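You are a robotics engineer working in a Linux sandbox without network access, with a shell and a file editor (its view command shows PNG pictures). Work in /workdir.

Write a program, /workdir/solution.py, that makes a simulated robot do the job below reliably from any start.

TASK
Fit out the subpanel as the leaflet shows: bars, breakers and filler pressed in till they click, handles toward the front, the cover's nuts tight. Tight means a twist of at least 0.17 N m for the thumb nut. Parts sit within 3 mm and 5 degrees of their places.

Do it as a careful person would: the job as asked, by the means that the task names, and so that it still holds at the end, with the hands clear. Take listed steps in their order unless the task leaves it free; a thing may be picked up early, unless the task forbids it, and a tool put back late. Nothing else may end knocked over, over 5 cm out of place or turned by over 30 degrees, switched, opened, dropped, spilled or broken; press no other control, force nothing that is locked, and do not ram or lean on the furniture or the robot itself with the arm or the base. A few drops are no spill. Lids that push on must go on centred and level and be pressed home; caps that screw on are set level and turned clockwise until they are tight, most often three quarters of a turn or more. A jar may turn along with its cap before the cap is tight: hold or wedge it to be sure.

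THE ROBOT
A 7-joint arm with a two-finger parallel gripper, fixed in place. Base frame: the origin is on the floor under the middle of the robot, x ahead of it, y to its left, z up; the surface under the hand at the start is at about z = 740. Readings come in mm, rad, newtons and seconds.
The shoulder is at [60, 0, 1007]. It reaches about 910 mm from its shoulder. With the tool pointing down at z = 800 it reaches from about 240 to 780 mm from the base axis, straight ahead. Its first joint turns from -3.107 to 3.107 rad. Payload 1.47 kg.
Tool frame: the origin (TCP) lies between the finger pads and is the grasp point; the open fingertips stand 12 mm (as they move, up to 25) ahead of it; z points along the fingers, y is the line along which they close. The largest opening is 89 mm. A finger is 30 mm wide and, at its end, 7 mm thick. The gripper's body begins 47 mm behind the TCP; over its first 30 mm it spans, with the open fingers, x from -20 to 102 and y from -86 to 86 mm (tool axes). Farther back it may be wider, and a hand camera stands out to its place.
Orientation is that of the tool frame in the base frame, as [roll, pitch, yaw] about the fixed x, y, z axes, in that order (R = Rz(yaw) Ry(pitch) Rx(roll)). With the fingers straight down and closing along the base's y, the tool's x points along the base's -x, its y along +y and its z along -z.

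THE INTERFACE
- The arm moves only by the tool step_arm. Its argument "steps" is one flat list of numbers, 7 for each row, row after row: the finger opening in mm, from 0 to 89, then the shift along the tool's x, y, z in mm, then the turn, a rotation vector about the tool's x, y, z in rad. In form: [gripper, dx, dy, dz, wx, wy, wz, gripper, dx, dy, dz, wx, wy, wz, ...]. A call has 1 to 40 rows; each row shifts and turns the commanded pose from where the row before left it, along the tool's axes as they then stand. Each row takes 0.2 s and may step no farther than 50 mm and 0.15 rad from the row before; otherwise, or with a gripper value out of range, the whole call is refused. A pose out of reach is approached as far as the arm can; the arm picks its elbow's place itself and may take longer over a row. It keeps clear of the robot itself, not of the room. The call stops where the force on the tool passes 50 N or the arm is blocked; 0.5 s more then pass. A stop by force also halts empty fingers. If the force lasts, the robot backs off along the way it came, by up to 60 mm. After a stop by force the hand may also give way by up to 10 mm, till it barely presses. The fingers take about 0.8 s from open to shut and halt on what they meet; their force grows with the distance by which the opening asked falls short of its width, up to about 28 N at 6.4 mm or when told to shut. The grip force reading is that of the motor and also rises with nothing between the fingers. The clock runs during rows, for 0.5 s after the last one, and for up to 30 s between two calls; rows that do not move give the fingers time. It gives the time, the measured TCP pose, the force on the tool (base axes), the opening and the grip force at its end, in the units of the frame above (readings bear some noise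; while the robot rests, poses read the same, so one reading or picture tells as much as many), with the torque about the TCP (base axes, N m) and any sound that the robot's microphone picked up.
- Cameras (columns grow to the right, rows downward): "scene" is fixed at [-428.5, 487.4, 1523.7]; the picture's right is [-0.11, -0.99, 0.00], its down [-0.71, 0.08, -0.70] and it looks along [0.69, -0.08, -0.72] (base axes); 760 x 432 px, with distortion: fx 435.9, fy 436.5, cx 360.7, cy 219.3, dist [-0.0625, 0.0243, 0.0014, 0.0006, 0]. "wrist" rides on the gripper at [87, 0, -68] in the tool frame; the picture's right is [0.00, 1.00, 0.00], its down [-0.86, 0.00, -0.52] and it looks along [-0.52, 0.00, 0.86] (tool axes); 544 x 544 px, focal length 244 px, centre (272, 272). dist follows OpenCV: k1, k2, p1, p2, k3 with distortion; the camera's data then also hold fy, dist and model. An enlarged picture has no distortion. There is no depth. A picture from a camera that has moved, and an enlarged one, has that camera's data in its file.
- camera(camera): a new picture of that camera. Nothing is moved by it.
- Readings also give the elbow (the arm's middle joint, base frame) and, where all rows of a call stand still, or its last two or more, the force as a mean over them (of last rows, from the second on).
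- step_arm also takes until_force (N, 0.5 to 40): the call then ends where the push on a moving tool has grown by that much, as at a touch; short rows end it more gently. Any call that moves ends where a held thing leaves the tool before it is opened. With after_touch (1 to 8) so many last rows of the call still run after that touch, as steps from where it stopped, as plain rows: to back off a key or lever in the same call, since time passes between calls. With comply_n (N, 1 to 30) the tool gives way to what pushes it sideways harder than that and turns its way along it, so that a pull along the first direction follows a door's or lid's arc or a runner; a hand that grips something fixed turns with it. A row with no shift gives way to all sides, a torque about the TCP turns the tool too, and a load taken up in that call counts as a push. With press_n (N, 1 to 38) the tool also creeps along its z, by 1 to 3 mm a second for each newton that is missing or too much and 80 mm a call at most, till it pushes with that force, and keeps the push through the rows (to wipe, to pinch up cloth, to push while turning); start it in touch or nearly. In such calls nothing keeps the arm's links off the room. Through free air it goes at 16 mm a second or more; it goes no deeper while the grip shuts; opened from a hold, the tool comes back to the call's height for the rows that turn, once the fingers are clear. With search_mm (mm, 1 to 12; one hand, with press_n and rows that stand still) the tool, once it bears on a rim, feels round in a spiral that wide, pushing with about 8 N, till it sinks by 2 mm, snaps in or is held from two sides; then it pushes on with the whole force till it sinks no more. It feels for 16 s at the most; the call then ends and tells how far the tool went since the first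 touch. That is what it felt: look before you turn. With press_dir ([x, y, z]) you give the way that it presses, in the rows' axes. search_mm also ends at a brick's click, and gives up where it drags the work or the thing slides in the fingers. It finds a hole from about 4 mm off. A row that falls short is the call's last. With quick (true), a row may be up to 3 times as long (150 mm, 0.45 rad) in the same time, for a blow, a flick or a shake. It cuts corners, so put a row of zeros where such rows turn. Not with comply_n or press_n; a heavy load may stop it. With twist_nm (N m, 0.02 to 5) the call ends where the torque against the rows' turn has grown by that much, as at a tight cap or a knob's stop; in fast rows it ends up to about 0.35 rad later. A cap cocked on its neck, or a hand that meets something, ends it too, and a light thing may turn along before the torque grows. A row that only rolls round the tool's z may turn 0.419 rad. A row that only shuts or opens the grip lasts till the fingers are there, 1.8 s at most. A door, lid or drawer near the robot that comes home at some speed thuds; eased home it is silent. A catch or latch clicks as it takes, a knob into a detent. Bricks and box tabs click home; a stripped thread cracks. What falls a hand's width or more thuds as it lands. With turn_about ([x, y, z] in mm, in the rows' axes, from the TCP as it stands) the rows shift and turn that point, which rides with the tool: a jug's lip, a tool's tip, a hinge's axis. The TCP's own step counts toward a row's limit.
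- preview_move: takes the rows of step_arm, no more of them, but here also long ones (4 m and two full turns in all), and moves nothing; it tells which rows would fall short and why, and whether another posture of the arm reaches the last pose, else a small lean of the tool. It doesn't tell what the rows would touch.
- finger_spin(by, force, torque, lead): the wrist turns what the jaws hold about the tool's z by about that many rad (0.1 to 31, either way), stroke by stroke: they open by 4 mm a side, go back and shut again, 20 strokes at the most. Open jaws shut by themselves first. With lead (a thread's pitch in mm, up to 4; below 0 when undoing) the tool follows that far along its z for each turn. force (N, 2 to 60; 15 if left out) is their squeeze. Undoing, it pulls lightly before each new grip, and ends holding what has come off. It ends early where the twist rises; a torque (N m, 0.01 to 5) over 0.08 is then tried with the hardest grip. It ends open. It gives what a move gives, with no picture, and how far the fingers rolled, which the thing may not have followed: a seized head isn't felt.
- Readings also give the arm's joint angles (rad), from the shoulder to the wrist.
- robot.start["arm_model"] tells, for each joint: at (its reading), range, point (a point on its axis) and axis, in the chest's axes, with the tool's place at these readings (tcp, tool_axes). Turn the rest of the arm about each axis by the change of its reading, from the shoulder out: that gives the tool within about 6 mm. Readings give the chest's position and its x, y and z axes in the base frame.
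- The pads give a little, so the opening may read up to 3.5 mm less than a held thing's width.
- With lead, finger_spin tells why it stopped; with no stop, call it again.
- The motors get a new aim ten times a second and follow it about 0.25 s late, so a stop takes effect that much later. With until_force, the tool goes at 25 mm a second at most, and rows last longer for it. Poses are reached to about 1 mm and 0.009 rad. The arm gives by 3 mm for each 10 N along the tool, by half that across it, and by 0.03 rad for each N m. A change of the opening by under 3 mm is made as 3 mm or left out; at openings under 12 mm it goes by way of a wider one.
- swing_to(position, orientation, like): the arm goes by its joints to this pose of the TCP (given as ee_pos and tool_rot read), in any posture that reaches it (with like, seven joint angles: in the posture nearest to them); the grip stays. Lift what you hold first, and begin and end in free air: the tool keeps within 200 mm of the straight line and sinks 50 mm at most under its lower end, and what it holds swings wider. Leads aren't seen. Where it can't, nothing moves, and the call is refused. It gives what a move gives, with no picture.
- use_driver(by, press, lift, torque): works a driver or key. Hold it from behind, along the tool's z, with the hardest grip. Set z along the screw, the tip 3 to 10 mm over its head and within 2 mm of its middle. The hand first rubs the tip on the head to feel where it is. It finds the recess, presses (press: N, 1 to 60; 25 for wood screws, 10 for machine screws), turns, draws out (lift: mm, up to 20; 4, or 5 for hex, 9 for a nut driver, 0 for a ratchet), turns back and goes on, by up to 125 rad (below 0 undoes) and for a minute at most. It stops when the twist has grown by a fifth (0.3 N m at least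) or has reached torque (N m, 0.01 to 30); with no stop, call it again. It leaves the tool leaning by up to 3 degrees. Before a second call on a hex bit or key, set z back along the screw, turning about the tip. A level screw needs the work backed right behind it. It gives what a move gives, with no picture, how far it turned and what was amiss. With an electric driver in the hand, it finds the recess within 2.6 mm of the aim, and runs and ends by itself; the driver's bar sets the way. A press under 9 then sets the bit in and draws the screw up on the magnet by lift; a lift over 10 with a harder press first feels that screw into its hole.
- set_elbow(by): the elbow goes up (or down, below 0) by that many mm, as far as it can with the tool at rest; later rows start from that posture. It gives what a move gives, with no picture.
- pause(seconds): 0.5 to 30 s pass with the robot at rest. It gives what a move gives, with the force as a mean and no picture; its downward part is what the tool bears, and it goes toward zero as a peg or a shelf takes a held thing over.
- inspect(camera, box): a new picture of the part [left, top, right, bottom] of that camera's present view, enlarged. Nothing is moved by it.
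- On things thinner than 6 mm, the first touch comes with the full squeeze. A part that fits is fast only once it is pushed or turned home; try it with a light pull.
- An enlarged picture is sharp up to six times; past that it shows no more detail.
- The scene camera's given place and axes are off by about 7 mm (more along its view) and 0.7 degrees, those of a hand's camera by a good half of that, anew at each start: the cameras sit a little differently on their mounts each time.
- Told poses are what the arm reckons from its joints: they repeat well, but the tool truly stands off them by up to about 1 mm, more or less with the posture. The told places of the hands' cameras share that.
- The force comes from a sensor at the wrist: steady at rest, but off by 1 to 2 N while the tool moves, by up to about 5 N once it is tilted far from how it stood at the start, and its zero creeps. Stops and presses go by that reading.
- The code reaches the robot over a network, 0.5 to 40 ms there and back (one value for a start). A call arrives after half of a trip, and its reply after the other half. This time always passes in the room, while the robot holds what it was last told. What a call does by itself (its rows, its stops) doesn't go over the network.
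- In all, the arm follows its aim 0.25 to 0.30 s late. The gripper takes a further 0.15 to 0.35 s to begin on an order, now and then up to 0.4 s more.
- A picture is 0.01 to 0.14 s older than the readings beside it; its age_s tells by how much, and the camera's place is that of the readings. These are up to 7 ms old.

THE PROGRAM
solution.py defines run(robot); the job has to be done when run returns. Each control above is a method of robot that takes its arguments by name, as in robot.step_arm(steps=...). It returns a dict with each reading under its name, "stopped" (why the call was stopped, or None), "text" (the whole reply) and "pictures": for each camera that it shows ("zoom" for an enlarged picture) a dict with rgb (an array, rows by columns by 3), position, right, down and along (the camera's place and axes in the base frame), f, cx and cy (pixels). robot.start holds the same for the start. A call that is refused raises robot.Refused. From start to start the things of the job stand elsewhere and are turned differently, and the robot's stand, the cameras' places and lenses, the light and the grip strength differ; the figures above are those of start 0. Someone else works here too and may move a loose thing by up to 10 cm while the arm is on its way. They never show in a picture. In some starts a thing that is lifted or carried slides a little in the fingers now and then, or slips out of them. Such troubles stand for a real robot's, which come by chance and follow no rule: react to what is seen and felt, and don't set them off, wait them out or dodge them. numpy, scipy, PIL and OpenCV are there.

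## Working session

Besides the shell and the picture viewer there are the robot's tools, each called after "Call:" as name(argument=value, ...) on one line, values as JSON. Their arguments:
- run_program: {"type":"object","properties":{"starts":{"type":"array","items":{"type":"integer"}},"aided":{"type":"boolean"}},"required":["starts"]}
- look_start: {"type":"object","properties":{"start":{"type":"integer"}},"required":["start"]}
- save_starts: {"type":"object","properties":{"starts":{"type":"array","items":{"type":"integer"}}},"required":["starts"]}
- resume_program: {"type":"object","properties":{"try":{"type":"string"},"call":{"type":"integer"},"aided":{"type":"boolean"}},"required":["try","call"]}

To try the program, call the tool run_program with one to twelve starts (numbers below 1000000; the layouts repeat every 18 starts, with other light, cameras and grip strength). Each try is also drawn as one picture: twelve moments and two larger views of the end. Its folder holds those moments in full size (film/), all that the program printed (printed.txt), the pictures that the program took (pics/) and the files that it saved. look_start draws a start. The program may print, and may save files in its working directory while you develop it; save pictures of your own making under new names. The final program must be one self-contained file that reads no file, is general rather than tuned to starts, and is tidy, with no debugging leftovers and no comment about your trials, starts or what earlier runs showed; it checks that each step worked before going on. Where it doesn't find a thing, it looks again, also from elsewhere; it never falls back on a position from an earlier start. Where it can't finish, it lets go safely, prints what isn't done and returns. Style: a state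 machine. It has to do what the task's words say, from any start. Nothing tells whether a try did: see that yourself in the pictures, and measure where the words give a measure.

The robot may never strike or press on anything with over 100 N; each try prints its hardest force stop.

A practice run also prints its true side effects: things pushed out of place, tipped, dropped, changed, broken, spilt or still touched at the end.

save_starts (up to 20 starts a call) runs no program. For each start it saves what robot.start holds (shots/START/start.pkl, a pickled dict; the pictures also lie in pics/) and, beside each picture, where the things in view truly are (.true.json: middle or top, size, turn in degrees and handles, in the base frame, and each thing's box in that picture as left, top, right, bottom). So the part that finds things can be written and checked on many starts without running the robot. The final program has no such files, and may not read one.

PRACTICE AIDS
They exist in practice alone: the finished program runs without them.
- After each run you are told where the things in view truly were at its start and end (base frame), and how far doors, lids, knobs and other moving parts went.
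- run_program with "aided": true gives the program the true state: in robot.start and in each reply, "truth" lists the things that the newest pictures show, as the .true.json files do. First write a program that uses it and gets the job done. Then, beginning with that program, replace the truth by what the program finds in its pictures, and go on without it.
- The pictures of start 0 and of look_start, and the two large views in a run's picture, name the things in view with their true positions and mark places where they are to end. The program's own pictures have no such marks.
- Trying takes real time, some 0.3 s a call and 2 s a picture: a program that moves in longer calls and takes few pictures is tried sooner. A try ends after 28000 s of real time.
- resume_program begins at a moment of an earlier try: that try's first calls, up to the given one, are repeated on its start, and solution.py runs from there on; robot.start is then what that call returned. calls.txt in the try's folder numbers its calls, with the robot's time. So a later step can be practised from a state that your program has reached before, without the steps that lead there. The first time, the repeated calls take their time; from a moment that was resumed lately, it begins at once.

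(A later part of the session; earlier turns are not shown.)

```bash
cd /workdir; cat src/h_job.py
```

```text
# ---------------------------------------------------------------- the job

SURVEY_POINTS = ((-330, 0), (-130, -160), (120, -160), (330, -160), (500, -110),
                 (480, 80), (330, 30), (190, 70), (-100, 90))
MOST_SETBACKS, MOST_MOVES, MOST_STROKES = 12, 24, 16
STROKE = 4.4        # by which the wrist turns a nut in one grip
SNUG_NM, TIGHT_NM, DRAG_FORCE = 0.1, 0.27, 6


class Job:
    """The state machine. Each state does one step, checks it, and returns the next state."""

    def __init__(self, robot):
        self.arm = Arm(robot)
        self.room = Room(self.arm.kinematics)
        self.random = np.random.default_rng(0)
        self.todo = list(TASKS)
        self.panel = self.planner = self.bench = self.thing = self.move = None
        self.held = None                            # the pose of the thing in the fingers, in the tool's frame
        self.box_stands, self.box_before = [], []   # where the box is watched from, and how it last looked
        self.clipped = []                           # the fitted parts that have clicked home
        self.left_loose = 0                         # how many of them came loose and would not click again
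        self.trouble_spot = self.arm.tool[:3, 3]
        self.setbacks = self.moves = self.second_tries = 0

    def run(self):
        state = self.find_box
        while state:
            try:
                state = state()
            except Setback as setback:
                print(f'Setback in {state.__name__}: {setback}')
                self.setbacks += 1
                state = self.recover if self.setbacks <= MOST_SETBACKS else self.give_up

    @property
    def task(self):
        return self.todo[0]

    @property
    def how(self):
        return HANDLING[self.task.kind]

    # ---- moving and looking

    def burden(self):
        """The opening, the load and the solids that a swing has to allow for."""
        if self.arm.width is None:
            return self.arm.opening, None, self.room.solids()
        return self.arm.opening, (self.move.thing.shape, self.held), self.room.solids(self.move.thing)

    def travel(self, T, joints=None):
        """Swings through free air to T."""
        arm, kinematics = self.arm, self.arm.kinematics
        joints = kinematics.solve(T) if joints is None else joints
        if joints is None:
            raise NoWay('a pose is out of reach')
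        for via in self.room.route(arm.joints, joints, *self.burden()):
            arm.swing(kinematics.chain(via)[0], via)
        arm.swing(T, joints)

    def rise(self, height=LIFT):
        self.arm.settle(above(self.arm.tool, height), within=5)

    def touch(self, hand, opening):
        """Comes down on a thing's top. Tells whether the fingertips bear about where they should."""
        arm = self.arm
        arm.jaws(opening)
        self.travel(above(hand, LIFT))
        if not arm.sink(above(hand, 16), 8, 5):
            arm.settle(above(hand, 16), within=0.5)
            arm.sink(above(hand, -4), 2)
        print('  touch', arm.tool[2, 3] - hand[2, 3], arm.force)  #dbg
        return arm.tool[2, 3] - hand[2, 3] < 7

    def view(self, target, distance, sight=-EZ, points=None):
        """A list with a picture of the target; an empty one if the camera can't get there."""
        for T, joints in itertools.islice(self.room.viewpoints(target, distance, sight), 0, 15, 3):
            try:
                self.travel(T, joints)
            except NoWay:
                continue
            return [self.arm.look(points)]
        return []

    def box_frame(self):
        return apply(self.panel, block(both(150), both(104), (15, RIM_Z)).corners)

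    def box_views(self):
        """Pictures of the box from four sides; from the same places each time."""
        self.arm.jaws(OPEN)
        views = []
        for T, joints in self.box_stands:
            self.travel(T, joints)
            views.append(self.arm.look(self.box_frame()))
        return views

    def examine(self, kinds, centre, solids):
        """Looks at a place on the bench from four sides, and seeks one of some kinds there."""
        size = max(SHAPES[kind].radius for kind in kinds)
        frame = centre + rectangle(both(size + 60), both(size + 60), 0)
        views = [view for i in range(4) for view in self.view(
            centre, 200 + size, unit(0.5 * self.panel[:3, :3] @ level(i * np.pi / 2) - EZ), frame)]
        clues = [Clue(view, [] if 'panel cover' in kinds else solids) for view in views]
        return seek(kinds, clues, centre, 20 + size / 2, self.room.floor, solids, self.random)

    def missing(self):
        """The kinds of which fewer are known than are still needed."""
        return list(Counter(task.kind for task in self.todo) - Counter(thing.kind for thing in self.room.loose))

    def in_box(self, thing):
        return (np.abs(apply(inverse(self.panel), thing.middle)[:2]) < BOX.high[:2]).all()

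    def off_seat(self, thing):
        """The thing's pose as seen from its seat, in the nearest of the turns that make no difference."""
        poses = [inverse(self.panel @ flat(*self.task.seat, yaw * DEG)) @ thing.pose for yaw in self.how.yaws]
        return max(poses, key=lambda T: T[0, 0])

    # ---- states: getting to know the bench

    def find_box(self):
        arm = self.arm
        arm.jaws(OPEN)
        foot = arm.kinematics.shoulder * (1, 1, 0) + EZ * BENCH_Z
        ahead = heading(arm.tool[:3, 3] - foot) / 2
        for swivel in (0, 0.7, -0.7, 1.4, -1.4):
            for view in self.view(foot + level(ahead + swivel + 0.1 * self.setbacks) * 480, 510):
                rough, score = spot_box(view)
                if score > 0.6:
                    self.panel = rough
                    return self.calibrate
        raise Setback('the box is not in sight')

    def calibrate(self):
        """Measures the box, and with it how the camera sits on the hand."""
        arm, room = self.arm, self.room
        room.fixed, room.boards = [(BOX, self.panel)], [(board_shape(1100), self.panel @ shift(-550, 135))]
        views = self.view(self.panel[:3, 3], 340, points=self.box_frame())
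        rough = fit_resting(BOX, self.panel, views, reach=14, lift=10)[0]
        for target, distance, side, lean in (
                ((0, 0, 30), 300, 0, 0), ((0, 0, 30), 320, -45, 0), ((0, 0, 0), 260, 0, -CAMERA_PITCH),
                ((170, -30, 0), 350, 90, -CAMERA_PITCH), ((-170, -30, 0), 350, 90, -CAMERA_PITCH),
                ((0, 0, 0), 260, 180, -CAMERA_PITCH), ((0, 0, 30), 300, 180, 0), ((0, 0, 30), 320, -135, 0)):
            T = aiming(apply(rough, target), distance, rough[:3, :3] @ level(side * DEG), lean)
            joints = room.posture(T, OPEN, room.solids())
            if joints is not None:
                self.travel(T, joints)
                views.append(arm.look(self.box_frame()))
        panel, mount, misfit = calibrate(rough, views)
        print('calibrated', xyt(panel), mount[:3, 3], misfit, len(views))  #dbg
        if misfit > 1.5:
            raise Setback('the views of the box do not agree')
        self.panel, arm.mount = panel, mount
        room.fixed, room.floor = [(BOX, panel)], panel[2, 3]
        self.box_stands = [stand for i in range(4) for stand in itertools.islice(room.viewpoints(
            apply(panel, EZ * 40), 300, unit(0.45 * panel[:3, :3] @ level(i * np.pi / 2) - EZ)), 1)]
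        self.box_before = self.box_views()
        self.planner = Planner(room, panel, self.random)
        _dump('ref', (panel, mount))  #dbg
        return self.survey

    def survey(self):
        """Finds the parts that are still to be fitted. A repeated survey looks from other places."""
        room = self.room
        self.arm.jaws(OPEN)
        aside = level(2.4 * self.setbacks) * 35 * bool(self.setbacks)
        views = [view for x, y in SURVEY_POINTS
                 for view in self.view(apply(self.panel, aside + (x, y, 0)), 400 - 30 * (self.setbacks % 3))]
        self.bench = BenchMap(self.panel, views)
        room.boards = self.bench.boards()
        room.loose = find_things(self.bench, [task.kind for task in self.todo], room.fixed + room.boards)
        room.stand = room.stand or [(STAND, moved(thing.pose, -EZ * COVER_STAND))
                                    for thing in room.loose if thing.kind == 'panel cover']
        print('survey', len(views), len(room.boards), len(room.loose), 'of', len(self.todo), self.missing())  #dbg
        return self.search

    def search(self):
        """Seeks a missing part by what has changed in the box, then wherever the bench shows something odd."""
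        room, kinds = self.room, self.missing()
        self.planner.clearings = self.bench.clearings(room.solids())
        if not kinds:
            return self.choose
        loose = [thing.solid for thing in room.loose]
        clues = [Clue(view, loose, before) for view, before in zip(self.box_views(), self.box_before)]
        score, thing = seek(kinds, clues, self.panel[:3, 3], 180, room.floor, room.fixed + loose, self.random)
        places = sorted(self.bench.oddities(room.solids()), key=lambda p: np.linalg.norm(p - self.trouble_spot))
        if score < SURE: print('  oddities', [apply(inverse(self.panel), p)[:2].round() for p in places])  #dbg
        for place in [*places[:2], self.trouble_spot, *places[2:4]]:
            if score < SURE:
                found = self.examine(kinds, np.r_[place[:2], room.floor + 20], room.solids())
                score, thing = max((score, thing), found, key=lambda option: option[0])
        if score < LIKELY:
            return self.choose
        room.loose.append(thing)
        return self.search

    def choose(self):
        """Picks the thing to go on with; one that has fallen into the box comes first."""
        if self.loose_clips() > 0:
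            return self.reseat
        if not self.todo:
            return self.finish
        things = [thing for thing in self.room.loose if thing.kind == self.task.kind or self.in_box(thing)]
        if not things:
            raise Setback(f'no {self.task.kind} is in sight')
        self.thing = min(things, key=lambda thing: (
            not self.in_box(thing), not thing.upright, np.linalg.norm(thing.middle - self.arm.kinematics.shoulder)))
        return self.study

    def study(self):
        """Makes sure of what the chosen thing is, how it lies and what stands round it."""
        thing, room = self.thing, self.room
        self.arm.jaws(OPEN)
        if self.in_box(thing):
            return self.plan
        others = room.solids(thing)
        across = level(heading(thing.pose[:3, 1 if abs(thing.pose[2, 2]) > 0.7 else 2]))
        distance = 200 + thing.shape.radius
        views = [view for s in both(1) for view in self.view(thing.middle, distance, unit(0.6 * s * across - EZ))]
        found, fit = identify(thing, family(thing.kind), views, others)
        print('study', found.kind, found.pose[2, :3], found.middle - thing.middle, round(fit.support, 2), [round(float(likeness(Thing(k, t.pose), views, others)), 2) for k in family(thing.kind) for t in twins(found)])  #dbg
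        doubtful = fit.support < 0.42 or np.abs(found.pose[2, :3]).max() < 0.99
        score, closer = self.examine([thing.kind], thing.middle, others) if doubtful else (0, None)
        if score > SURE:
            found = closer
        elif not confirmed(found, fit, views, others):
            raise Setback(f'the {thing.kind} is not where it was')
        thing.kind, thing.pose = found.kind, found.pose
        for other in room.loose:
            if other is not thing and np.linalg.norm(other.middle - thing.middle) < 180:
                if has_gone(other, views, room.solids(other)):
                    raise Setback(f'the {other.kind} is not where it was')
        return self.plan if thing.kind == self.task.kind else self.choose

    def plan(self):
        thing, task = self.thing, self.task
        self.moves += 1
        if self.moves > MOST_MOVES:
            raise Setback(f'the {thing.kind} has been moved too often')
        seat = self.panel @ shift(*task.seat)
        x, y, z = apply(inverse(seat), thing.middle) - thing.shape.middle
        if thing.kind == task.kind == 'thumb nut' and np.hypot(x, y) < 4:   # on its stud, it can only be upright
            thing.pose = seat @ shift(z=max(z - 1, 0))
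        off = self.off_seat(thing)
        seated = (thing.kind == task.kind and np.hypot(*off[:2, 3]) < 2.5 and off[2, 3] < self.how.bears + 3.5
                  and off[2, 2] > np.cos(2.5 / thing.shape.radius) and off[0, 0] > 0.95)
        self.move = None
        if seated and self.second_tries < 3:
            self.second_tries += 1
            if self.how.press:
                self.move = Move(thing, np.eye(4), 0, 0, thing.pose @ inverse(off))
                return self.push
            self.move = self.planner.fitting(thing, task, self.room.solids(thing))
        if self.move:
            self.move.in_place = True
        else:
            self.move = self.planner.plan(thing, task)
        if not self.move:
            raise Setback(f'there is no way to take the {thing.kind}')
        m = self.move; print('plan', m.thing.kind, (m.goal - m.thing.pose)[:3, 3] if not m.width else 'final' if m.rest is None else (apply(inverse(self.panel), m.rest[:3, 3]).round(), m.rest[2, :3]), 'from', apply(inverse(self.panel), m.thing.middle), 'lean', [round(np.degrees(np.arcsin(-(T @ m.hold)[2, 0]))) for T in (m.thing.pose, m.goal)], round(m.width), round(m.opening), m.in_place)  #dbg
        return self.approach if self.move.width else self.drag

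    # ---- states: moving a thing

    def approach(self):
        """Goes above the thing and takes a last look at it."""
        arm, move, thing = self.arm, self.move, self.move.thing
        others = self.room.solids(thing)
        self.travel(above(move.hand, LIFT), self.room.posture(move.hand, move.opening, [], LIFT))
        views = [arm.look(surroundings(thing))]
        T, fit = fit_resting(*thing.solid, views, near(thing.middle, others, 130), 3.0)
        print('  hover', apply(T, thing.shape.middle) - thing.middle, round(fit.support, 2), round(fit.seen), arm.joints)  #dbg
        if any(move.skew):
            return self.take
        if confirmed(Thing(thing.kind, T), fit, views, others):
            thing.pose = moved(thing.pose, apply(T - thing.pose, thing.shape.middle)) if 'nut' in thing.kind else T
        elif thing.rests_at(self.room.floor):
            raise Setback(f'the {thing.kind} is not where it was')
        return self.take

    def take(self):
        arm, move, thing = self.arm, self.move, self.move.thing
        hand = move.hand
        self.planner.failures.append(hand)
        arm.jaws(move.opening)
        arm.settle(above(hand, LIFT), within=1)
        if arm.sink(above(hand, 12), 8, 6):
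            raise Setback(f'the hand met something on its way to the {thing.kind}')
        arm.settle(above(hand, 12), within=0.5)
        arm.sink(hand, 3, 6)
        if arm.off(hand) > 3:
            raise Setback(f'the hand met something at the {thing.kind}')
        arm.grasp(move.width)
        self.planner.failures.pop()
        error = inverse(arm.tool) @ hand
        print('  take', error[:3, 3], rotation_vector(error) * 1e3, arm.opening, arm.force, arm.joints)  #dbg
        self.held = twist(np.r_[error[:3, 3] * (1, 0, 1), rotation_vector(error) * EY]) @ inverse(move.hold)
        return self.fasten if move.in_place else self.lift

    def lift(self):
        """Lifts the thing a little and, while it is still low, takes it away from the edge of the bench."""
        arm, move = self.arm, self.move
        start = arm.tool
        if arm.sink(moved(start, EZ * 22), 6, 15):
            self.planner.failures.append(start)
            arm.jaws(move.opening)
            raise Setback(f'the {move.thing.kind} did not come up')
        change = self.planner.inland_shift(arm.joints, move.thing.middle, *self.burden())
        if change is not None:
            print('  inland', change)  #dbg
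            arm.settle(moved(arm.tool, change), within=5)
        return self.carry

    def carry(self):
        """Carries the thing above its goal, no higher than need be."""
        arm, move, kinematics = self.arm, self.move, self.arm.kinematics
        ends = arm.tool, move.goal @ inverse(self.held)
        final = kinematics.solve(move.goal @ move.hold, leeway=LEEWAY)
        ways = []
        for height in (28, 40, 55, 70, 84, 96, 106, 120):
            rises = [self.room.floor + height - lowest(move.thing.shape, T @ self.held) for T in ends]
            tops = [moved(T, EZ * rise) for T, rise in zip(ends, np.maximum(rises, (0, 25)))]
            stops = [kinematics.solve(tops[0], arm.joints, 2 * LEEWAY), kinematics.solve(tops[1], final, LEEWAY)]
            if all(stop is not None for stop in stops):
                stops = kinematics.straight(*stops) or stops
                ways.append((tops, stops))
                if self.room.clear(stops, 10, *self.burden()):
                    break
        if not ways:
            raise NoWay(f'there is no way to carry the {move.thing.kind}')
        tops, stops = ways[-1]
        print('  carry', height, len(stops), np.round(stops[-1] - stops[0], 1))  #dbg
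        arm.settle(tops[0], within=5)
        for joints in stops[1:-1]:
            self.travel(kinematics.chain(joints)[0], joints)
        self.travel(tops[1], stops[-1])
        return self.lower if move.rest is None else self.set_down

    def set_down(self):
        arm, move = self.arm, self.move
        hand = move.goal @ inverse(self.held)
        if not arm.sink(moved(hand, EZ * 12), 8, 5):
            arm.sink(moved(hand, -EZ * 8), 1.5, 2.5)
        print('  set down', arm.tool[2, 3] - hand[2, 3], arm.force, arm.joints)  #dbg
        bore = abs(arm.tool[2, 3] - hand[2, 3]) < 12
        arm.jaws(move.opening)
        arm.stay(3)
        move.thing.pose = move.rest
        arm.line(above(arm.tool, 10), 4)
        self.rise(LIFT - 10)
        if not bore:
            raise Setback(f'the {move.thing.kind} met something as it was set down')
        return self.survey if self.in_box(move.thing) else self.study

    def drag(self):
        """Bears on the top of a thing that can't be gripped where it lies, and draws it along."""
        arm, move = self.arm, self.move
        if self.touch(move.hand, 0):
            arm.press(DRAG_FORCE, 4)
            arm.line(moved(arm.tool, (move.goal - move.thing.pose)[:3, 3]), 2, press_n=DRAG_FORCE, until_force=15)
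            print('  dragged', apply(inverse(self.panel), arm.tool[:3, 3]), arm.force, arm.stopped)  #dbg
            arm.press(1.5, 5)
        self.trouble_spot = arm.tool[:3, 3]
        self.rise()
        return self.survey

    # ---- states: fitting a part

    def height(self):
        """How far the held part is above its seat."""
        return (self.arm.tool @ self.held - self.move.goal)[2, 3]

    def lower(self):
        """Lowers the part in line with its seat till it bears. It gives way to a neighbour that it touches."""
        arm, task, goal, shape = self.arm, self.task, self.move.goal, self.thing.shape
        slide = fit_slide(shape, self.held, arm.look(surroundings(Thing(task.kind, arm.tool @ self.held))))
        print('  slide', round(slide, 1))  #dbg
        if slide > 2.2:
            self.held = moved(self.held, -arm.tool[2, :3] * (slide - 0.7))
        hand, foot = goal @ inverse(self.held), self.held[:3, 3]
        arm.settle(moved(hand, EZ * self.height()), foot, 2)
        idle = arm.force
        for height in (64, 40, 18) if 'breaker' in task.kind else (18,):
            if height > self.height():
                continue
            if arm.sink(moved(hand, EZ * height), 8, 5):
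                break
            f0 = arm.force - idle  #dbg
            if arm.ease(hand, foot, idle):
                hand = moved(hand, (apply(arm.tool, foot) - goal[:3, 3]) * (1, 1, 0))
            print('  line', (inverse(self.move.goal) @ arm.tool @ self.held)[:3, 3], self.panel[:3, :3].T @ f0, self.panel[:3, :3].T @ (arm.force - idle))  #dbg
        else:
            arm.sink(moved(hand, -EZ * 4), 2)
        print('  bears', (inverse(self.move.goal) @ arm.tool @ self.held)[:3, 3], arm.force, arm.clicks)  #dbg
        bears = NOSE_Z - self.how.tips[2] if task.hemmed_in else self.how.bears
        if self.height() > bears + 2.5:
            arm.sink(moved(arm.tool, -EZ * (self.height() + 4)), 2, 7)
            print('  again', (inverse(self.move.goal) @ arm.tool @ self.held)[:3, 3], arm.force)  #dbg
        if self.height() > bears + 2.5:
            arm.press(10, 2, search_mm=4)
            print('  search', (inverse(self.move.goal) @ arm.tool @ self.held)[:3, 3], arm.force, arm.clicks, arm.pops, str(arm.stopped)[18:70])  #dbg
        if self.height() > bears + 2.5:
            raise Setback(f'the {task.name} does not go in')
        return self.push if task.hemmed_in else self.fasten

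    def fasten(self):
        return {'panel cover': self.rest_cover, 'thumb nut': self.screw}.get(self.task.kind, self.click)

    def loose_clips(self):
        """How many fitted parts have been heard to come loose, and are yet to be pressed home again."""
        return len(self.clipped) + self.arm.pops - self.arm.clicks - self.left_loose

    def press_home(self, forces=PRESS_FORCES):
        """Presses ever harder till there is a click, and eases off. Tells whether it clicked."""
        arm, clicks = self.arm, self.arm.clicks
        for force in forces:
            arm.press(force)
            print('  press', force, arm.clicks, arm.pops, apply(inverse(self.panel), arm.tool[:3, 3]), arm.force, arm.opening)  #dbg
            if arm.clicks > clicks or self.loose_clips() < 0:
                break
        arm.press(1.5, 5)
        return arm.clicks > clicks or self.loose_clips() < 0

    def press_top(self, thing):
        """Presses a part home with the fingertips, if they can get at it. Tells whether it clicked."""
        arm, press = self.arm, HANDLING[thing.kind].press
        hands = [thing.pose @ pinch(press.tips, s * level(press.side * DEG), press.opening) for s in both(1)]
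        hands = [T for T in hands if self.room.posture(above(T, 15), press.opening, self.room.fixed, LIFT) is not None]
        if not hands:
            return False
        hand = max(hands, key=lambda T: T[:3, 0] @ arm.kinematics.outward(thing.middle))
        clicked = self.touch(hand, press.opening) and self.press_home(press.forces)
        self.rise()
        return clicked

    def click(self):
        return self.let_go if self.press_home() else self.push

    def push(self):
        """Lets go of a part that sits in its place, and presses on its top."""
        if self.arm.width:
            self.release()
        if not self.press_top(Thing(self.task.kind, self.move.goal)):
            raise Setback(f'the {self.task.name} did not click')
        return self.check

    def rest_cover(self):
        self.arm.press(3)
        print('  cover', self.height(), self.arm.force)  #dbg
        if self.height() > 3:
            raise Setback('the cover does not lie on the box')
        return self.let_go

    def screw(self):
        """Runs the nut down its stud, stroke by stroke, and once it is snug, turns it slowly till it is tight.
        Between strokes the fingers open only a little, and stay above the breakers."""
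        arm, width, snug, idle = self.arm, self.how.width, False, 0.0
        tips = apply(self.panel, (*self.task.seat[:2], SEAT_Z + NOSE_Z + 1.3))
        for _ in range(MOST_STROKES):
            if snug:
                arm.roll(1.5, 0.04, THREAD_PITCH, twist_nm=max(TIGHT_NM - (arm.moment[2] - idle), 0.05))
            else:
                arm.roll(max(STROKE / 2 - arm.joints[6], 0.1), 0.15, THREAD_PITCH, twist_nm=SNUG_NM)
            print('  stroke', snug, apply(inverse(self.move.goal), arm.tool[:3, 3]), arm.force, arm.moment[2], arm.opening, arm.joints[6], arm.stopped and arm.stopped[:60])  #dbg
            twisted = 'torque' in str(arm.stopped)
            if snug and twisted:
                return self.let_go
            snug = twisted
            arm.jaws(width + 7)
            arm.roll(-STROKE / 2 - arm.joints[6])
            arm.settle(pinch(tips, level(heading(arm.tool[:3, 0])), width), within=0.7)
            idle = arm.moment[2]
            arm.grasp(width)
        self.release()
        raise Setback(f'the {self.task.name} did not come tight')

    def release(self):
        self.arm.jaws(self.how.release)
        self.arm.line(above(self.arm.tool, 15), 5)
        self.rise(LIFT - 15)

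    def let_go(self):
        self.release()
        return self.check

    def check(self):
        """Looks whether the part sits in its place, and ticks it off."""
        room, thing = self.room, self.thing
        thing.pose = self.move.goal
        views = self.box_views()
        T, fit = fit_resting(*thing.solid, views, room.solids(thing), 4.0, 3.0)
        miss = apply(T, thing.shape.middle) - thing.middle
        print('  check', miss, round(fit.support, 2), round(fit.seen))  #dbg
        if fit.support < 0.25 or np.hypot(*miss[:2]) > 3 or miss[2] > 3.5:
            raise Setback(f'the {self.task.name} does not sit in its place')
        room.loose.remove(thing)
        room.fixed.append(thing.solid)
        self.clipped += [thing] * bool(self.how.press)
        self.box_before = views
        print(f'Done: {self.todo.pop(0).name}')
        self.setbacks = self.moves = self.second_tries = 0
        return self.choose

    def reseat(self):
        """A fitted part was heard to come loose: presses on them, those nearest the latest work first."""
        latest = self.thing.middle
        for thing in sorted(self.clipped, key=lambda part: np.linalg.norm(part.middle - latest) or np.inf):
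            if self.loose_clips() > 0:
                print('  reseat', thing.kind, self.loose_clips())  #dbg
                self.press_top(thing)
        self.left_loose += max(self.loose_clips(), 0)
        return self.choose

    # ---- states: when things go wrong, and the end

    def back_off(self):
        """Takes the hand up out of the work. It lets go of a thing that is stuck, or that it holds badly."""
        arm = self.arm
        self.trouble_spot = arm.tool[:3, 3]
        arm.stay(2)
        if arm.width and arm.sink(moved(arm.tool, EZ * 20), 5, 15):
            arm.width = None
        if not arm.width and arm.opening > arm.grip + 2:
            arm.jaws(arm.opening + 8)
        height = self.room.floor + 200 - arm.tool[2, 3]
        if not arm.width and height > 0:
            arm.sink(above(arm.tool, height), 8, 12)

    def recover(self):
        """Puts a held thing back where it was taken; with empty fingers, looks over the bench anew."""
        self.back_off()
        if self.arm.width:
            self.planner.failures.append(self.move.hand)
            T = self.move.hand @ inverse(self.move.hold)
            self.move = replace(self.move, goal=T, rest=T)
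            return self.carry
        return self.survey if self.planner else self.find_box

    def give_up(self):
        try:
            self.recover()
            if self.arm.width:
                self.carry()
                self.set_down()
        except Setback as setback:
            print(f'Setback in letting go: {setback}')
        return self.finish

    def finish(self):
        undone = [task.name for task in self.todo]
        if self.left_loose or self.loose_clips() > 0:
            undone.append('a part that came loose and has not clicked home again')
        print('Not done: ' + ', '.join(undone) if undone else 'The subpanel is fitted out.')


def run(robot):
    Job(robot).run()
```

```bash
cd /workdir; cat src/g_plan.py
```

```text
# ---------------------------------------------------------------- room to move

LIFT = 100.0
INLAND = 130.0      # from this far within the edge of the bench, what falls stays on it
LEANS = (-72 * DEG, 32 * DEG)


def above(hand, height):
    """The hand drawn back as steeply as its fingers can slide off what is between them."""
    return moved(hand, way_up(hand[:3, 1]) * height)


class Room:
    """What stands where, and where that leaves room for the arm."""

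    def __init__(self, kinematics):
        self.kinematics = kinematics
        self.floor = BENCH_Z
        self.fixed, self.boards, self.stand, self.loose = [], [], [], []

    def solids(self, without=None):
        return self.fixed + self.boards + self.stand + [thing.solid for thing in self.loose if thing is not without]

    def hand_spare(self, T, opening, solids, rise=0.0):
        """The room that the hand has beyond its margins, at T and on its way up; below 0 if too little."""
        fingers, up = finger_shape(round(opening)), way_up(T[:3, 1])
        spare = min(lowest(fingers, T) - self.floor, lowest(PALM, T) - self.floor - 5)
        spare = 25.0 if spare >= 0 else spare - 2
        for (shape, margin), solid in itertools.product(((PALM, 6.0), (fingers, 2.0)), solids):
            if spare > -8:
                spare = min(spare, gap((shape, T), solid, up, rise) - margin)
        return spare

    def grip_spare(self, move, solids):
        """The room that the hand has as it goes in open, and as it comes out shut."""
        shut = finger_shape(round(move.width)), move.thing.pose @ move.hold
        return min([self.hand_spare(move.hand, move.opening, solids, LIFT)]
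                   + [gap(shut, solid, EZ, LIFT) - 0.5 for solid in solids])

    def arm_spare(self, centres, radii, solids):
        distances = [shape.distance(apply(inverse(T), centres)) for shape, T in solids
                     if (np.linalg.norm(centres - apply(T, shape.middle), axis=1) - radii).min() < shape.radius + 35]
        return (np.min([centres[:, 2] - self.floor] + distances, axis=0) - radii).min() - 8

    def posture(self, T, opening, solids, rise=0.0, spare=0.0):
        """The joints at rise above T, if the arm can go straight down from there with room to spare."""
        if self.hand_spare(T, opening, solids, rise) < spare:
            return None
        joints = self.kinematics.solve(T)
        if joints is None or self.arm_spare(*self.kinematics.balls(joints)[1:], solids) < spare:
            return None
        return self.kinematics.solve(above(T, rise), joints)

    def spare(self, joints, opening, load, solids):
        """The room that the arm has in a posture. load is the held thing as a solid in the tool's frame, or None."""
        T, centres, radii = self.kinematics.balls(joints)
        found = [self.hand_spare(T, opening, solids), self.arm_spare(centres, radii, solids)]
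        if load:
            found += [gap((load[0], T @ load[1]), solid) - 3 for solid in solids]
            found += [lowest(load[0], T @ load[1]) - self.floor - 10]
        return min(found)

    def clear(self, stops, needed, *state):
        """Whether the arm has the needed room all along a swing through some postures."""
        return all(self.spare(joints, *state) >= needed
                   for a, b in zip(stops, stops[1:]) for joints in self.kinematics.between(a, b, 40))

    def route(self, start, goal, *state):
        """The postures by way of which the arm swings clear from start to goal."""
        def raised(joints, by):
            return np.r_[joints[0], max(joints[1] - by, Kinematics.LOW[1]), joints[2:]]

        needed = min(10, self.spare(start, *state) - 1, self.spare(goal, *state) - 1)
        options = [[]]
        for by in (0.12, 0.3, 0.55):
            options += [[raised((start + goal) / 2, by)], [raised(start, by), raised(goal, by)]]
        for vias in options:
            if self.clear([start, *vias, goal], needed, *state):
                return vias
        raise NoWay('there is no clear way for the arm')

    def viewpoints(self, target, distance, sight=-EZ):
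        """Poses and joints from which the camera sees the target along about that line of sight."""
        outward = heading(target - self.kinematics.shoulder)
        options = []
        for swivel, lean, extra in itertools.product(steps(150, 30) * DEG, (0, -15, -31, -48, -62), (0, 70)):
            T = aiming(target, distance + extra, level(outward + swivel), lean * DEG)
            miss = np.linalg.norm((T @ CAMERA)[:3, 2] - sight)
            options.append((miss + 0.1 * abs(swivel) + 0.002 * abs(lean) + 0.002 * extra, T))
        for _, T in sorted(options, key=lambda option: option[0]):
            joints = self.posture(T, OPEN, self.solids(), spare=20)
            if joints is not None and joints[1] > -0.7 and joints[5] > 0.2:
                yield T, joints


# ---------------------------------------------------------------- how the parts are handled

PRESS_FORCES = (22, 29, 37)


@dataclass
class Press:
    """Where the fingertips can press a part home, clear of its handle and button."""
    tips: tuple
    side: float = 90        # heading of the hand's camera, in degrees
    opening: float = 0
    forces: tuple = PRESS_FORCES


@dataclass
class Handling:
    """How a kind of part is held while it is fitted, in its own frame."""
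    tips: tuple             # the point midway between the fingertips
    sides: tuple            # headings that the hand's camera may have, in degrees
    width: float            # of the part between the fingers
    opening: float          # of the fingers on their way to the part
    release: float          # of the fingers as they leave it in its seat
    yaws: tuple = (0,)      # turns that make no difference to the seated part, in degrees
    bears: float = 1.5      # how high over its seat it first bears when it is in line
    press: Press = None     # for a part that clicks home
    leans: tuple = (0,)     # that the hand may have, in degrees
    pieces: tuple = (0,)    # the pieces by which it may be moved about


def breaker_handling(button):
    """Shut fingers press behind the handle; where a button sits there, open ones press astride the handle."""
    press = Press((0, -11, NOSE_Z), 0, 15, (22, 26)) if button else Press((0, 10, NOSE_Z))
    return Handling((0, 0, SHOULDER_Z + 2), (0, 180), NOSE_LENGTH, 60, 52, press=press, pieces=(0, 1))


HANDLING = {
    'terminal bar': Handling((0, 0, 7.5), (0, 180), 10, 28, 18, (0, 180), press=Press((0, 0, 18), 0)),
    'double breaker': breaker_handling(button=False),
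    'single breaker': breaker_handling(button=False),
    'arc fault breaker': breaker_handling(button=True),
    'ground fault breaker': breaker_handling(button=True),
    'panel cover': Handling((0, HANDLE_Y, 5), (0, 180), 8, 30, 26, leans=(0, -12, 12, -24, 24)),
    'thumb nut': Handling((0, 0, 5), range(0, 360, 30), 24, 40, 31, range(0, 360, 30), bears=7.0),
    'filler plate': Handling((0, 0, 13), (90, -90), 6, 20, 13, (0, 180), 2.0, Press((0, 0, 19.6)), pieces=(0, 1, 2)),
}


@dataclass
class Task:
    """A part and its seat in the panel frame. The fingers are wider than a breaker, so they
    hold it aside, away from a neighbour; one that is hemmed in on both sides is let go early."""
    name: str
    kind: str
    seat: tuple
    aside: float = 0.0
    hemmed_in: bool = False


def breaker_task(kind, *slots, **options):
    name = f"{kind} in slot {'-'.join(map(str, slots))}"
    return Task(name, kind, (slot_x(np.mean(slots)), SLOT_Y, SEAT_Z), **options)


TASKS = [
    Task('left terminal bar', 'terminal bar', (-HOLDER_X, HOLDER_Y, SEAT_Z)),
    Task('right terminal bar', 'terminal bar', (HOLDER_X, HOLDER_Y, SEAT_Z)),
    breaker_task('double breaker', 1, 2),
    breaker_task('arc fault breaker', 3, aside=4.5),
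    breaker_task('arc fault breaker', 7),
    breaker_task('single breaker', 4, aside=4.5),
    breaker_task('ground fault breaker', 5, aside=4.5),
    breaker_task('single breaker', 6, hemmed_in=True),
    Task('cover', 'panel cover', (0, 0, RIM_Z)),
    Task('left thumb nut', 'thumb nut', (-STUD_X, STUD_Y, RIM_Z + 2)),
    Task('right thumb nut', 'thumb nut', (STUD_X, STUD_Y, RIM_Z + 2)),
    Task('filler in slot 8', 'filler plate', (slot_x(8), SLOT_Y, RIM_Z - 3)),
]


# ---------------------------------------------------------------- planning a move

@dataclass
class Move:
    """One trip of a thing in the fingers or, if the width is 0, under their tips."""
    thing: Thing
    hold: np.ndarray            # the hand's pose in the thing's frame
    width: float
    opening: float
    goal: np.ndarray = None     # the thing's pose when the fingers open
    rest: np.ndarray = None     # its pose after that, if it is set down on the bench
    in_place: bool = False      # whether it already sits in its seat
    skew: tuple = (0,) * 6      # how far off the hold the hand goes in; shutting the fingers brings the thing in line

    @property
    def hand(self):
        return self.thing.pose @ self.hold @ twist(self.skew)


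def pinch(tips, side, width, lean=0.0):
    """The hand's pose with its fingertips at a point."""
    T = leaning(side, lean)
    return moved(T, tips - T[:3, 2] * tip_reach(width))


def pad_cover(hold, width, face):
    """How well the finger pads cover a convex face, from 0 to 1; 0 if the patch is too small to hold by."""
    face = cv2.convexHull(np.float32(apply(inverse(hold), face)[:, [0, 2]]))
    tip = tip_reach(width)
    area = cv2.intersectConvexConvex(face, np.float32(rectangle(both(15), (tip - 30, tip), 0)[:, :2]))[0]
    return area / np.prod(np.minimum(cv2.minAreaRect(face)[1], 28)) if area > 40 else 0.0


def stable_ups(kind, line):
    """The directions in a thing, square to a line, that may point up when it is set down."""
    ups = [EZ]
    if 'breaker' in kind:
        ups += [EX, -EX, EY, -EY]
    if kind == 'terminal bar':
        ups += [EY, -EY, -EZ]
    if kind == 'thumb nut':
        ups += [np.cross(line, EZ), np.cross(EZ, line), -EZ]
    if kind == 'filler plate':      # aslant on the edge of its plug, or leaning on its handle
        ups += [unit(up) for s in both(1) for up in ((2 * s, 0, 1), (4 * s, 0, -3))]
    return [up for up in ups if up.any() and abs(up @ line) < 0.1]


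@dataclass
class Pinch:
    """A way in which the fingers can close on a thing, and the rest in which they may set it down."""
    thing: Thing
    face: np.ndarray
    width: float
    middle: np.ndarray
    levelled: np.ndarray        # turns the thing so that the fingers close along y and can come straight down
    swing: float                # the turn about y from there to the rest

    @cached_property
    def rest(self):
        return rested(self.thing.kind, turn(EY * self.swing) @ self.levelled)

    def turned(self, short):
        """The swing, less a share of the angle from which the thing still topples into its rest."""
        shape = self.thing.shape
        topple = np.arctan2(np.ptp(apply(self.rest, shape.corners)[:, 0]) / 2, apply(self.rest, shape.middle)[2])
        return self.swing - np.sign(self.swing) * short * topple

    def move(self, lean, along, depth, short=0.0):
        tips = apply(self.levelled, self.middle) + EX * along + leaning(EX, lean)[:3, 2] * depth
        goal = rested(self.thing.kind, turn(EY * self.turned(short)) @ self.levelled) if short else self.rest
        return Move(self.thing, inverse(self.levelled) @ pinch(tips, EX, self.width, lean), self.width, OPEN,
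                    goal, self.rest)


def pinches(thing, tipping):
    """The pinches that set a thing down about as it lies, or else tipped toward upright."""
    lines = [s * axis for axis in np.eye(3) for s in both(1)]
    if thing.kind == 'thumb nut':
        lines = [level(angle) for angle in np.arange(16) * np.pi / 8] + [EZ, -EZ]
    for line, i in itertools.product(lines, HANDLING[thing.kind].pieces):
        corners = thing.shape.pieces[i].corners
        depths = corners @ line
        if abs(thing.pose[2, :3] @ line) > 0.75 or np.ptp(depths) > OPEN - 8:
            continue
        face = corners[depths > depths.max() - 1.6]
        middle = (face.min(0) + face.max(0)) / 2
        middle += line * (depths.max() - np.ptp(depths) / 2 - middle @ line)
        up = thing.pose[:3, :3].T @ way_up(thing.pose[:3, :3] @ line)
        side, ups = np.cross(line, up), stable_ups(thing.kind, line)
        if tipping:
            ups = [u for u in ups if u[2] > thing.pose[2, 2] + 0.25]
        else:
            ups = [u for u in ups if u @ up > 0.45][:1] or [up]
        for u in ups:
            yield Pinch(thing, face, np.ptp(depths), middle, pose(rotation=[side, line, up]),
                        -np.arctan2(u @ side, u @ up))


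TIGHT = []  #dbg
class Planner:
    """Chooses the next move for a thing: into its seat, upright, or to where there is room for that."""

    def __init__(self, room, panel, random):
        self.room, self.panel, self.random, self.clearings = room, panel, random, None
        self.failures = []          # poses of the hand at which taking a thing went wrong

    def plan(self, thing, task):
        solids = self.room.solids(thing)
        astray = not thing.rests_at(self.room.floor) and thing.kind != 'panel cover'
        move = not astray and self.fitting(thing, task, solids)
        if move or thing.kind == 'panel cover':
            return move

        def fits(later):
            return not later.upright or later.kind != task.kind or self.fitting(later, task, solids, 5)

        def flippable(later):
            return any(self.room.posture(later.pose @ flip.hold, flip.opening, solids, LIFT, 5) is not None
                       for flip in flips)

        move = self.moving(thing, fits, True)
        if not move and (astray or thing.upright):
            move = self.moving(thing, fits)
        elif not move:
            flips = (flip for flip in self.grips(thing, True, []) if self.setting_down([flip], fits))
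            flips = list(itertools.islice(flips, 8))
            move = self.moving(thing, flippable)
        if not move and astray:
            move = self.setting_down(self.tight_grips(thing, solids), fits)
        if lowest(*thing.solid) > self.room.floor + 10:
            return move or self.dragging(thing, solids)
        for other in sorted(self.room.loose, key=lambda other: gap(other.solid, thing.solid)):
            if not move and other is not thing and other.kind != 'panel cover' and gap(other.solid, thing.solid) < 80:
                move = self.moving(other, lambda later: gap(later.solid, thing.solid) > 150)
        move = move or self.setting_down(self.tight_grips(thing, solids), lambda later: True)
        return move or self.dragging(thing, solids)

    def failed(self, hand):
        """How often a grip like this one has gone wrong."""
        return sum(np.abs((hand - other)[:3] * (25, 25, 25, 1)).max() < 6 for other in self.failures)

    def fitting(self, thing, task, solids, spare=0):
        """The move that takes an upright thing to its seat, or None."""
        if not thing.upright:
            return None
        how = HANDLING[thing.kind]
        options = []
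        for side, lean in itertools.product(np.multiply(how.sides, DEG), np.multiply(how.leans, DEG)):
            hold = pinch(how.tips + EX * task.aside + EZ * 15 * np.sin(abs(lean)), level(side), how.width, lean)
            hand = thing.pose @ hold
            options.append((min(12, self.room.hand_spare(hand, how.opening, solids, LIFT)) - 100 * abs(lean)
                            + hand[:3, 0] @ self.room.kinematics.outward(thing.middle), hold))
        for _, hold in sorted(options, key=lambda option: -option[0]):
            hand = thing.pose @ hold
            if self.failed(hand) > 1 or self.room.posture(hand, how.opening, solids, LIFT, spare) is None:
                continue
            goals = [self.panel @ flat(*task.seat, yaw * DEG) for yaw in how.yaws]
            for goal in sorted(goals, key=lambda T: -(T @ hold)[:3, 0] @ self.room.kinematics.outward(T[:3, 3])):
                if self.room.posture(goal @ hold, how.release, self.room.boards, LIFT) is not None:
                    return Move(thing, hold, how.width, how.opening, goal)
        return None

    def grips(self, thing, tipping, solids):
        """Moves that set a thing down about as it lies, or else tipped toward upright; the best first,
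        with their goal and rest given over the origin. A tipped thing may be let go short of its rest."""
        found = []
        for grip in pinches(thing, tipping):
            offset = np.ptp(apply(grip.levelled, grip.face)[:, 0]) / 2
            alongs = [0] + [s * (offset + beyond) for beyond in (-18, 2, 10) for s in both(1) if offset > 20]
            variants = [(0, 0), (0.3, 0), (0.55, 0)] if tipping else [(0, along) for along in alongs]
            for lean, (short, along) in itertools.product(np.arange(-70, 31, 5 if tipping else 10) * DEG, variants):
                if LEANS[0] < lean + grip.turned(short) < LEANS[1]:
                    cover, move = max((self.cleared(grip.move(lean, along, depth, short), grip.face, solids)
                                       for depth in (12, 0, -10)), key=lambda option: option[0])
                    if cover > 0.24:
                        cost = (0.5 * short + 0.3 * abs(lean) + 0.2 * abs(lean + grip.turned(short))
                                + 0.015 * abs(along) + 0.3 * abs(move.hand[2, 1]) + 0.5 * self.failed(move.hand))
                        found.append((cover + 0.01 * (move.opening - move.width) - cost, move))
        return [move for _, move in sorted(found, key=lambda option: -option[0])]

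    def tight_grips(self, thing, solids):
        """Like grips, for a thing in a tight place: random grips are jiggled till they fit as well as can be."""
        solids = near(thing.middle, solids, 220)

        def rated(grip, x):
            lean, along, depth, slack, aside, roll, yaw = x
            move = grip.move(lean, along, depth)
            move.opening = round(min(OPEN, grip.width + np.clip(slack, 4, 16)))
            aside = np.clip(aside, *both((move.opening - grip.width - 3) / 2))
            move.skew = (0, aside, 0, np.clip(roll, -0.15, 0.15), 0, np.clip(yaw, -0.15, 0.15))
            cover, fingers = pad_cover(move.hold, grip.width, grip.face), finger_shape(round(grip.width) + 4)
            if cover < 0.2 or not LEANS[0] < lean + grip.swing < LEANS[1]:
                return -99, -99, move, grip, x
            itself = (thing.shape, np.eye(4))
            spare = min(self.room.grip_spare(move, solids), self.room.kinematics.reach_spare(move.hand) / 2 - 2,
                        4 * (gap((fingers, move.hold), itself, grip.levelled[2, :3], LIFT) - 1.5),
                        gap((PALM, move.hold), itself) - 5, lowest(fingers, move.goal @ move.hold) - 1,
                        gap((finger_shape(move.opening), move.hand), thing.solid, way_up(move.hand[:3, 1]), LIFT) - 2.3)
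            merit = min(spare, 1) + 5 * min(cover, 0.6) - abs(lean) - 4 * np.hypot(*move.skew[3::2])
            return merit - 2 * self.failed(move.hand), spare, move, grip, x

        spread = np.array([0.4, 16, 8, 4, 1.5, 0.05, 0.05])
        options = [rated(grip, self.random.normal((0, 0, 0, 9, 0, 0, 0), spread))
                   for grip in pinches(thing, False) for _ in range(200)]
        for keep, step in ((24, 0.35), (10, 0.2), (5, 0.08)):
            options = sorted(options, key=lambda option: -option[0])[:keep]
            for i, _ in itertools.product(range(len(options)), range(1200 // keep)):
                change = self.random.normal(0, spread * step) * (self.random.random(7) < 0.5)
                options[i] = max(options[i], rated(options[i][3], options[i][4] + change), key=lambda o: o[0])
        TIGHT[:] = sorted(options, key=lambda option: -option[0])  #dbg
        return [move for _, spare, move, *_ in sorted(options, key=lambda option: -option[0])
                if spare > -1.8 and self.room.posture(move.hand, move.opening, solids, LIFT, -1.8) is not None]

    def dragging(self, thing, solids):
        """A move that draws a thing by its top toward the nearest place where it can be gripped; or None."""
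        solids, raised = near(thing.middle, solids, 260), (thing.shape, moved(thing.pose, EZ))
        needed = min([0] + [gap(raised, solid) for solid in solids]) - 2.5
        for length, angle in itertools.product(range(20, 121, 20), np.arange(8) * np.pi / 4):
            way = self.panel[:3, :3] @ level(angle)
            if all(gap(raised, solid, way, length) > needed for solid in solids):
                move = self.drag_along(thing, way, length, solids)
                if move and self.tight_grips(Thing(thing.kind, moved(thing.pose, way * length)), solids):
                    return move
        return None

    def drag_along(self, thing, way, length, solids):
        """Of some random places for shut fingertips on a thing's top, the one from which they can go farthest."""
        top = apply(thing.pose, thing.shape.corners)
        top = top[top[:, 2] > top[:, 2].max() - 3]
        best = (0, None)
        for _ in range(300):
            point = self.random.dirichlet(np.full(len(top), 0.3)) @ top
            side = self.panel[:3, :3] @ level(self.random.integers(4) * np.pi / 2)
            hand = pinch(point + side * self.random.uniform(-8, 8), side, 0)
            if self.room.posture(hand, 0, solids, LIFT) is None:
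                continue
            far = next((far for far in range(0, length, 2)
                        if self.room.hand_spare(moved(hand, way * (far + 2)), 0, solids, LIFT) < 0), length)
            merit = far - abs(np.cross(point - thing.middle, way)[2]) - 0.1 * np.linalg.norm(point - thing.middle)
            if merit > best[0]:
                best = (merit, Move(thing, inverse(thing.pose) @ hand, 0, 0, moved(thing.pose, way * far)))
        return best[1]

    def cleared(self, move, face, solids):
        """How well the pads cover a face, and the move, once the hand is drawn back clear of the bench at both
        ends of the move, of the thing's ledges and of other solids."""
        thing, hold, shut = move.thing, move.hold, finger_shape(round(move.width))
        solids = near(thing.middle, solids, 260)
        for T, floor in ((thing.pose, self.room.floor + 1.5), (move.goal, 0.5)) * 2:
            lack = max(floor - lowest(shut, T @ hold), floor + 5 - lowest(PALM, T @ hold))
            hold = moved(hold, T[2, :3] * max(lack, 0))
        up = thing.pose[:3, :3].T @ way_up((thing.pose @ hold)[:3, 1])
        while (cover := pad_cover(hold, move.width, face)) > 0.24:
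            if gap((finger_shape(round(move.width) + 4), hold), (thing.shape, np.eye(4)), up, LIFT) > 1.2:
                for opening in np.minimum(OPEN, move.width + np.array([14, 8])):
                    drawn = replace(move, hold=hold, opening=opening)
                    if self.room.grip_spare(drawn, solids) >= 0 and gap((PALM, hold), (thing.shape, np.eye(4))) > 4:
                        return cover, drawn
            hold = moved(hold, up * 2)
        return 0.0, move

    def moving(self, thing, good, tipping=False):
        """A move that sets a thing down in a good place; or None."""
        solids = self.room.solids(thing)
        moves = (move for move in self.grips(thing, tipping, solids)
                 if self.room.posture(move.hand, move.opening, solids, LIFT) is not None)
        return self.setting_down(list(itertools.islice(moves, 12)), good)

    def setting_down(self, moves, good):
        """The first of some moves of one thing for which there is a good place on the bench, or None."""
        if not moves:
            return None
        thing, kinematics = moves[0].thing, self.room.kinematics
        solids = self.room.solids(thing)
        spots = self.spots(thing, solids)

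        @lru_cache(maxsize=None)
        def places(i):
            start, options = kinematics.solve(moves[i].hand), []
            for (cost, spot), yaw in itertools.product(spots, np.arange(0, 360, 30) * DEG):
                place = flat(*spot[:2], self.room.floor, heading(self.panel[:3, 0]) + yaw)
                joints = kinematics.solve(place @ moves[i].goal @ moves[i].hold)
                if joints is not None:
                    options.append((cost + kinematics.effort(joints if start is None else start, joints), place))
            return [place for _, place in sorted(options, key=lambda option: option[0])]

        for spare, (i, move) in itertools.product((12, 0), enumerate(moves)):
            for place in places(i):
                if self.room.posture(place @ move.goal @ move.hold, move.opening, solids, LIFT, spare) is None:
                    continue
                if good(Thing(thing.kind, place @ move.rest)):
                    return replace(move, goal=place @ move.goal, rest=place @ move.rest)
        return None

    def spots(self, thing, solids):
        """Free points of the bench within easy reach and well away from its edge, each with a cost, the best first.
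        The way there should not cross the work."""
        points, widths, inland = self.clearings
        distances = np.min([shape.distance(apply(inverse(T), points + EZ * 6)) for shape, T in solids], axis=0)
        free = np.minimum(distances, widths) - thing.shape.radius
        reach = np.linalg.norm((points - self.room.kinematics.shoulder)[:, :2], axis=1)
        ways = np.linspace(points, (*thing.middle[:2], self.room.floor), 12) + EZ * 6
        crossing = sum(np.mean([shape.distance(apply(inverse(T), way)) < 0 for way in ways], axis=0)
                       for shape, T in self.room.fixed[:1] + self.room.stand)
        cost = (np.abs(reach - 480) / 100 + np.linalg.norm(points - thing.middle, axis=1) / 300
                - np.minimum(free, 60) / 25 + 4 * crossing + 3 * ramp(inland, INLAND, 40))
        usable = np.flatnonzero((free > 8) & (reach > 280) & (reach < 660))
        chosen = []
        for i in usable[np.argsort(cost[usable])]:
            if len(chosen) < 14 and all(np.linalg.norm(points[i] - other) > 55 for _, other in chosen):
                chosen.append((cost[i], points[i]))
        return chosen

    def inland_shift(self, joints, middle, *burden):
        """The clear, level shift that takes a held thing farthest from the bench's edge, if it is near that."""
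        points, _, inland = self.clearings
        kinematics = self.room.kinematics
        T = kinematics.chain(joints)[0]
        shifts = (points - middle) * (1, 1, 0)
        lengths = np.linalg.norm(shifts, axis=1)
        gains = np.minimum(inland, INLAND) - inland[lengths.argmin()] - 0.3 * lengths
        needed = min(5, self.room.spare(joints, *burden))
        for i in sorted(np.flatnonzero((gains > 10) & (lengths < 100)), key=lambda i: -gains[i]):
            goal = kinematics.solve(moved(T, shifts[i]), joints)
            if goal is None or kinematics.solve(moved(T, shifts[i] + EZ * LIFT), goal) is None:
                continue
            if self.room.spare(goal, *burden) >= needed and self.room.clear([joints, goal], needed, *burden):
                return shifts[i]
        return None
```

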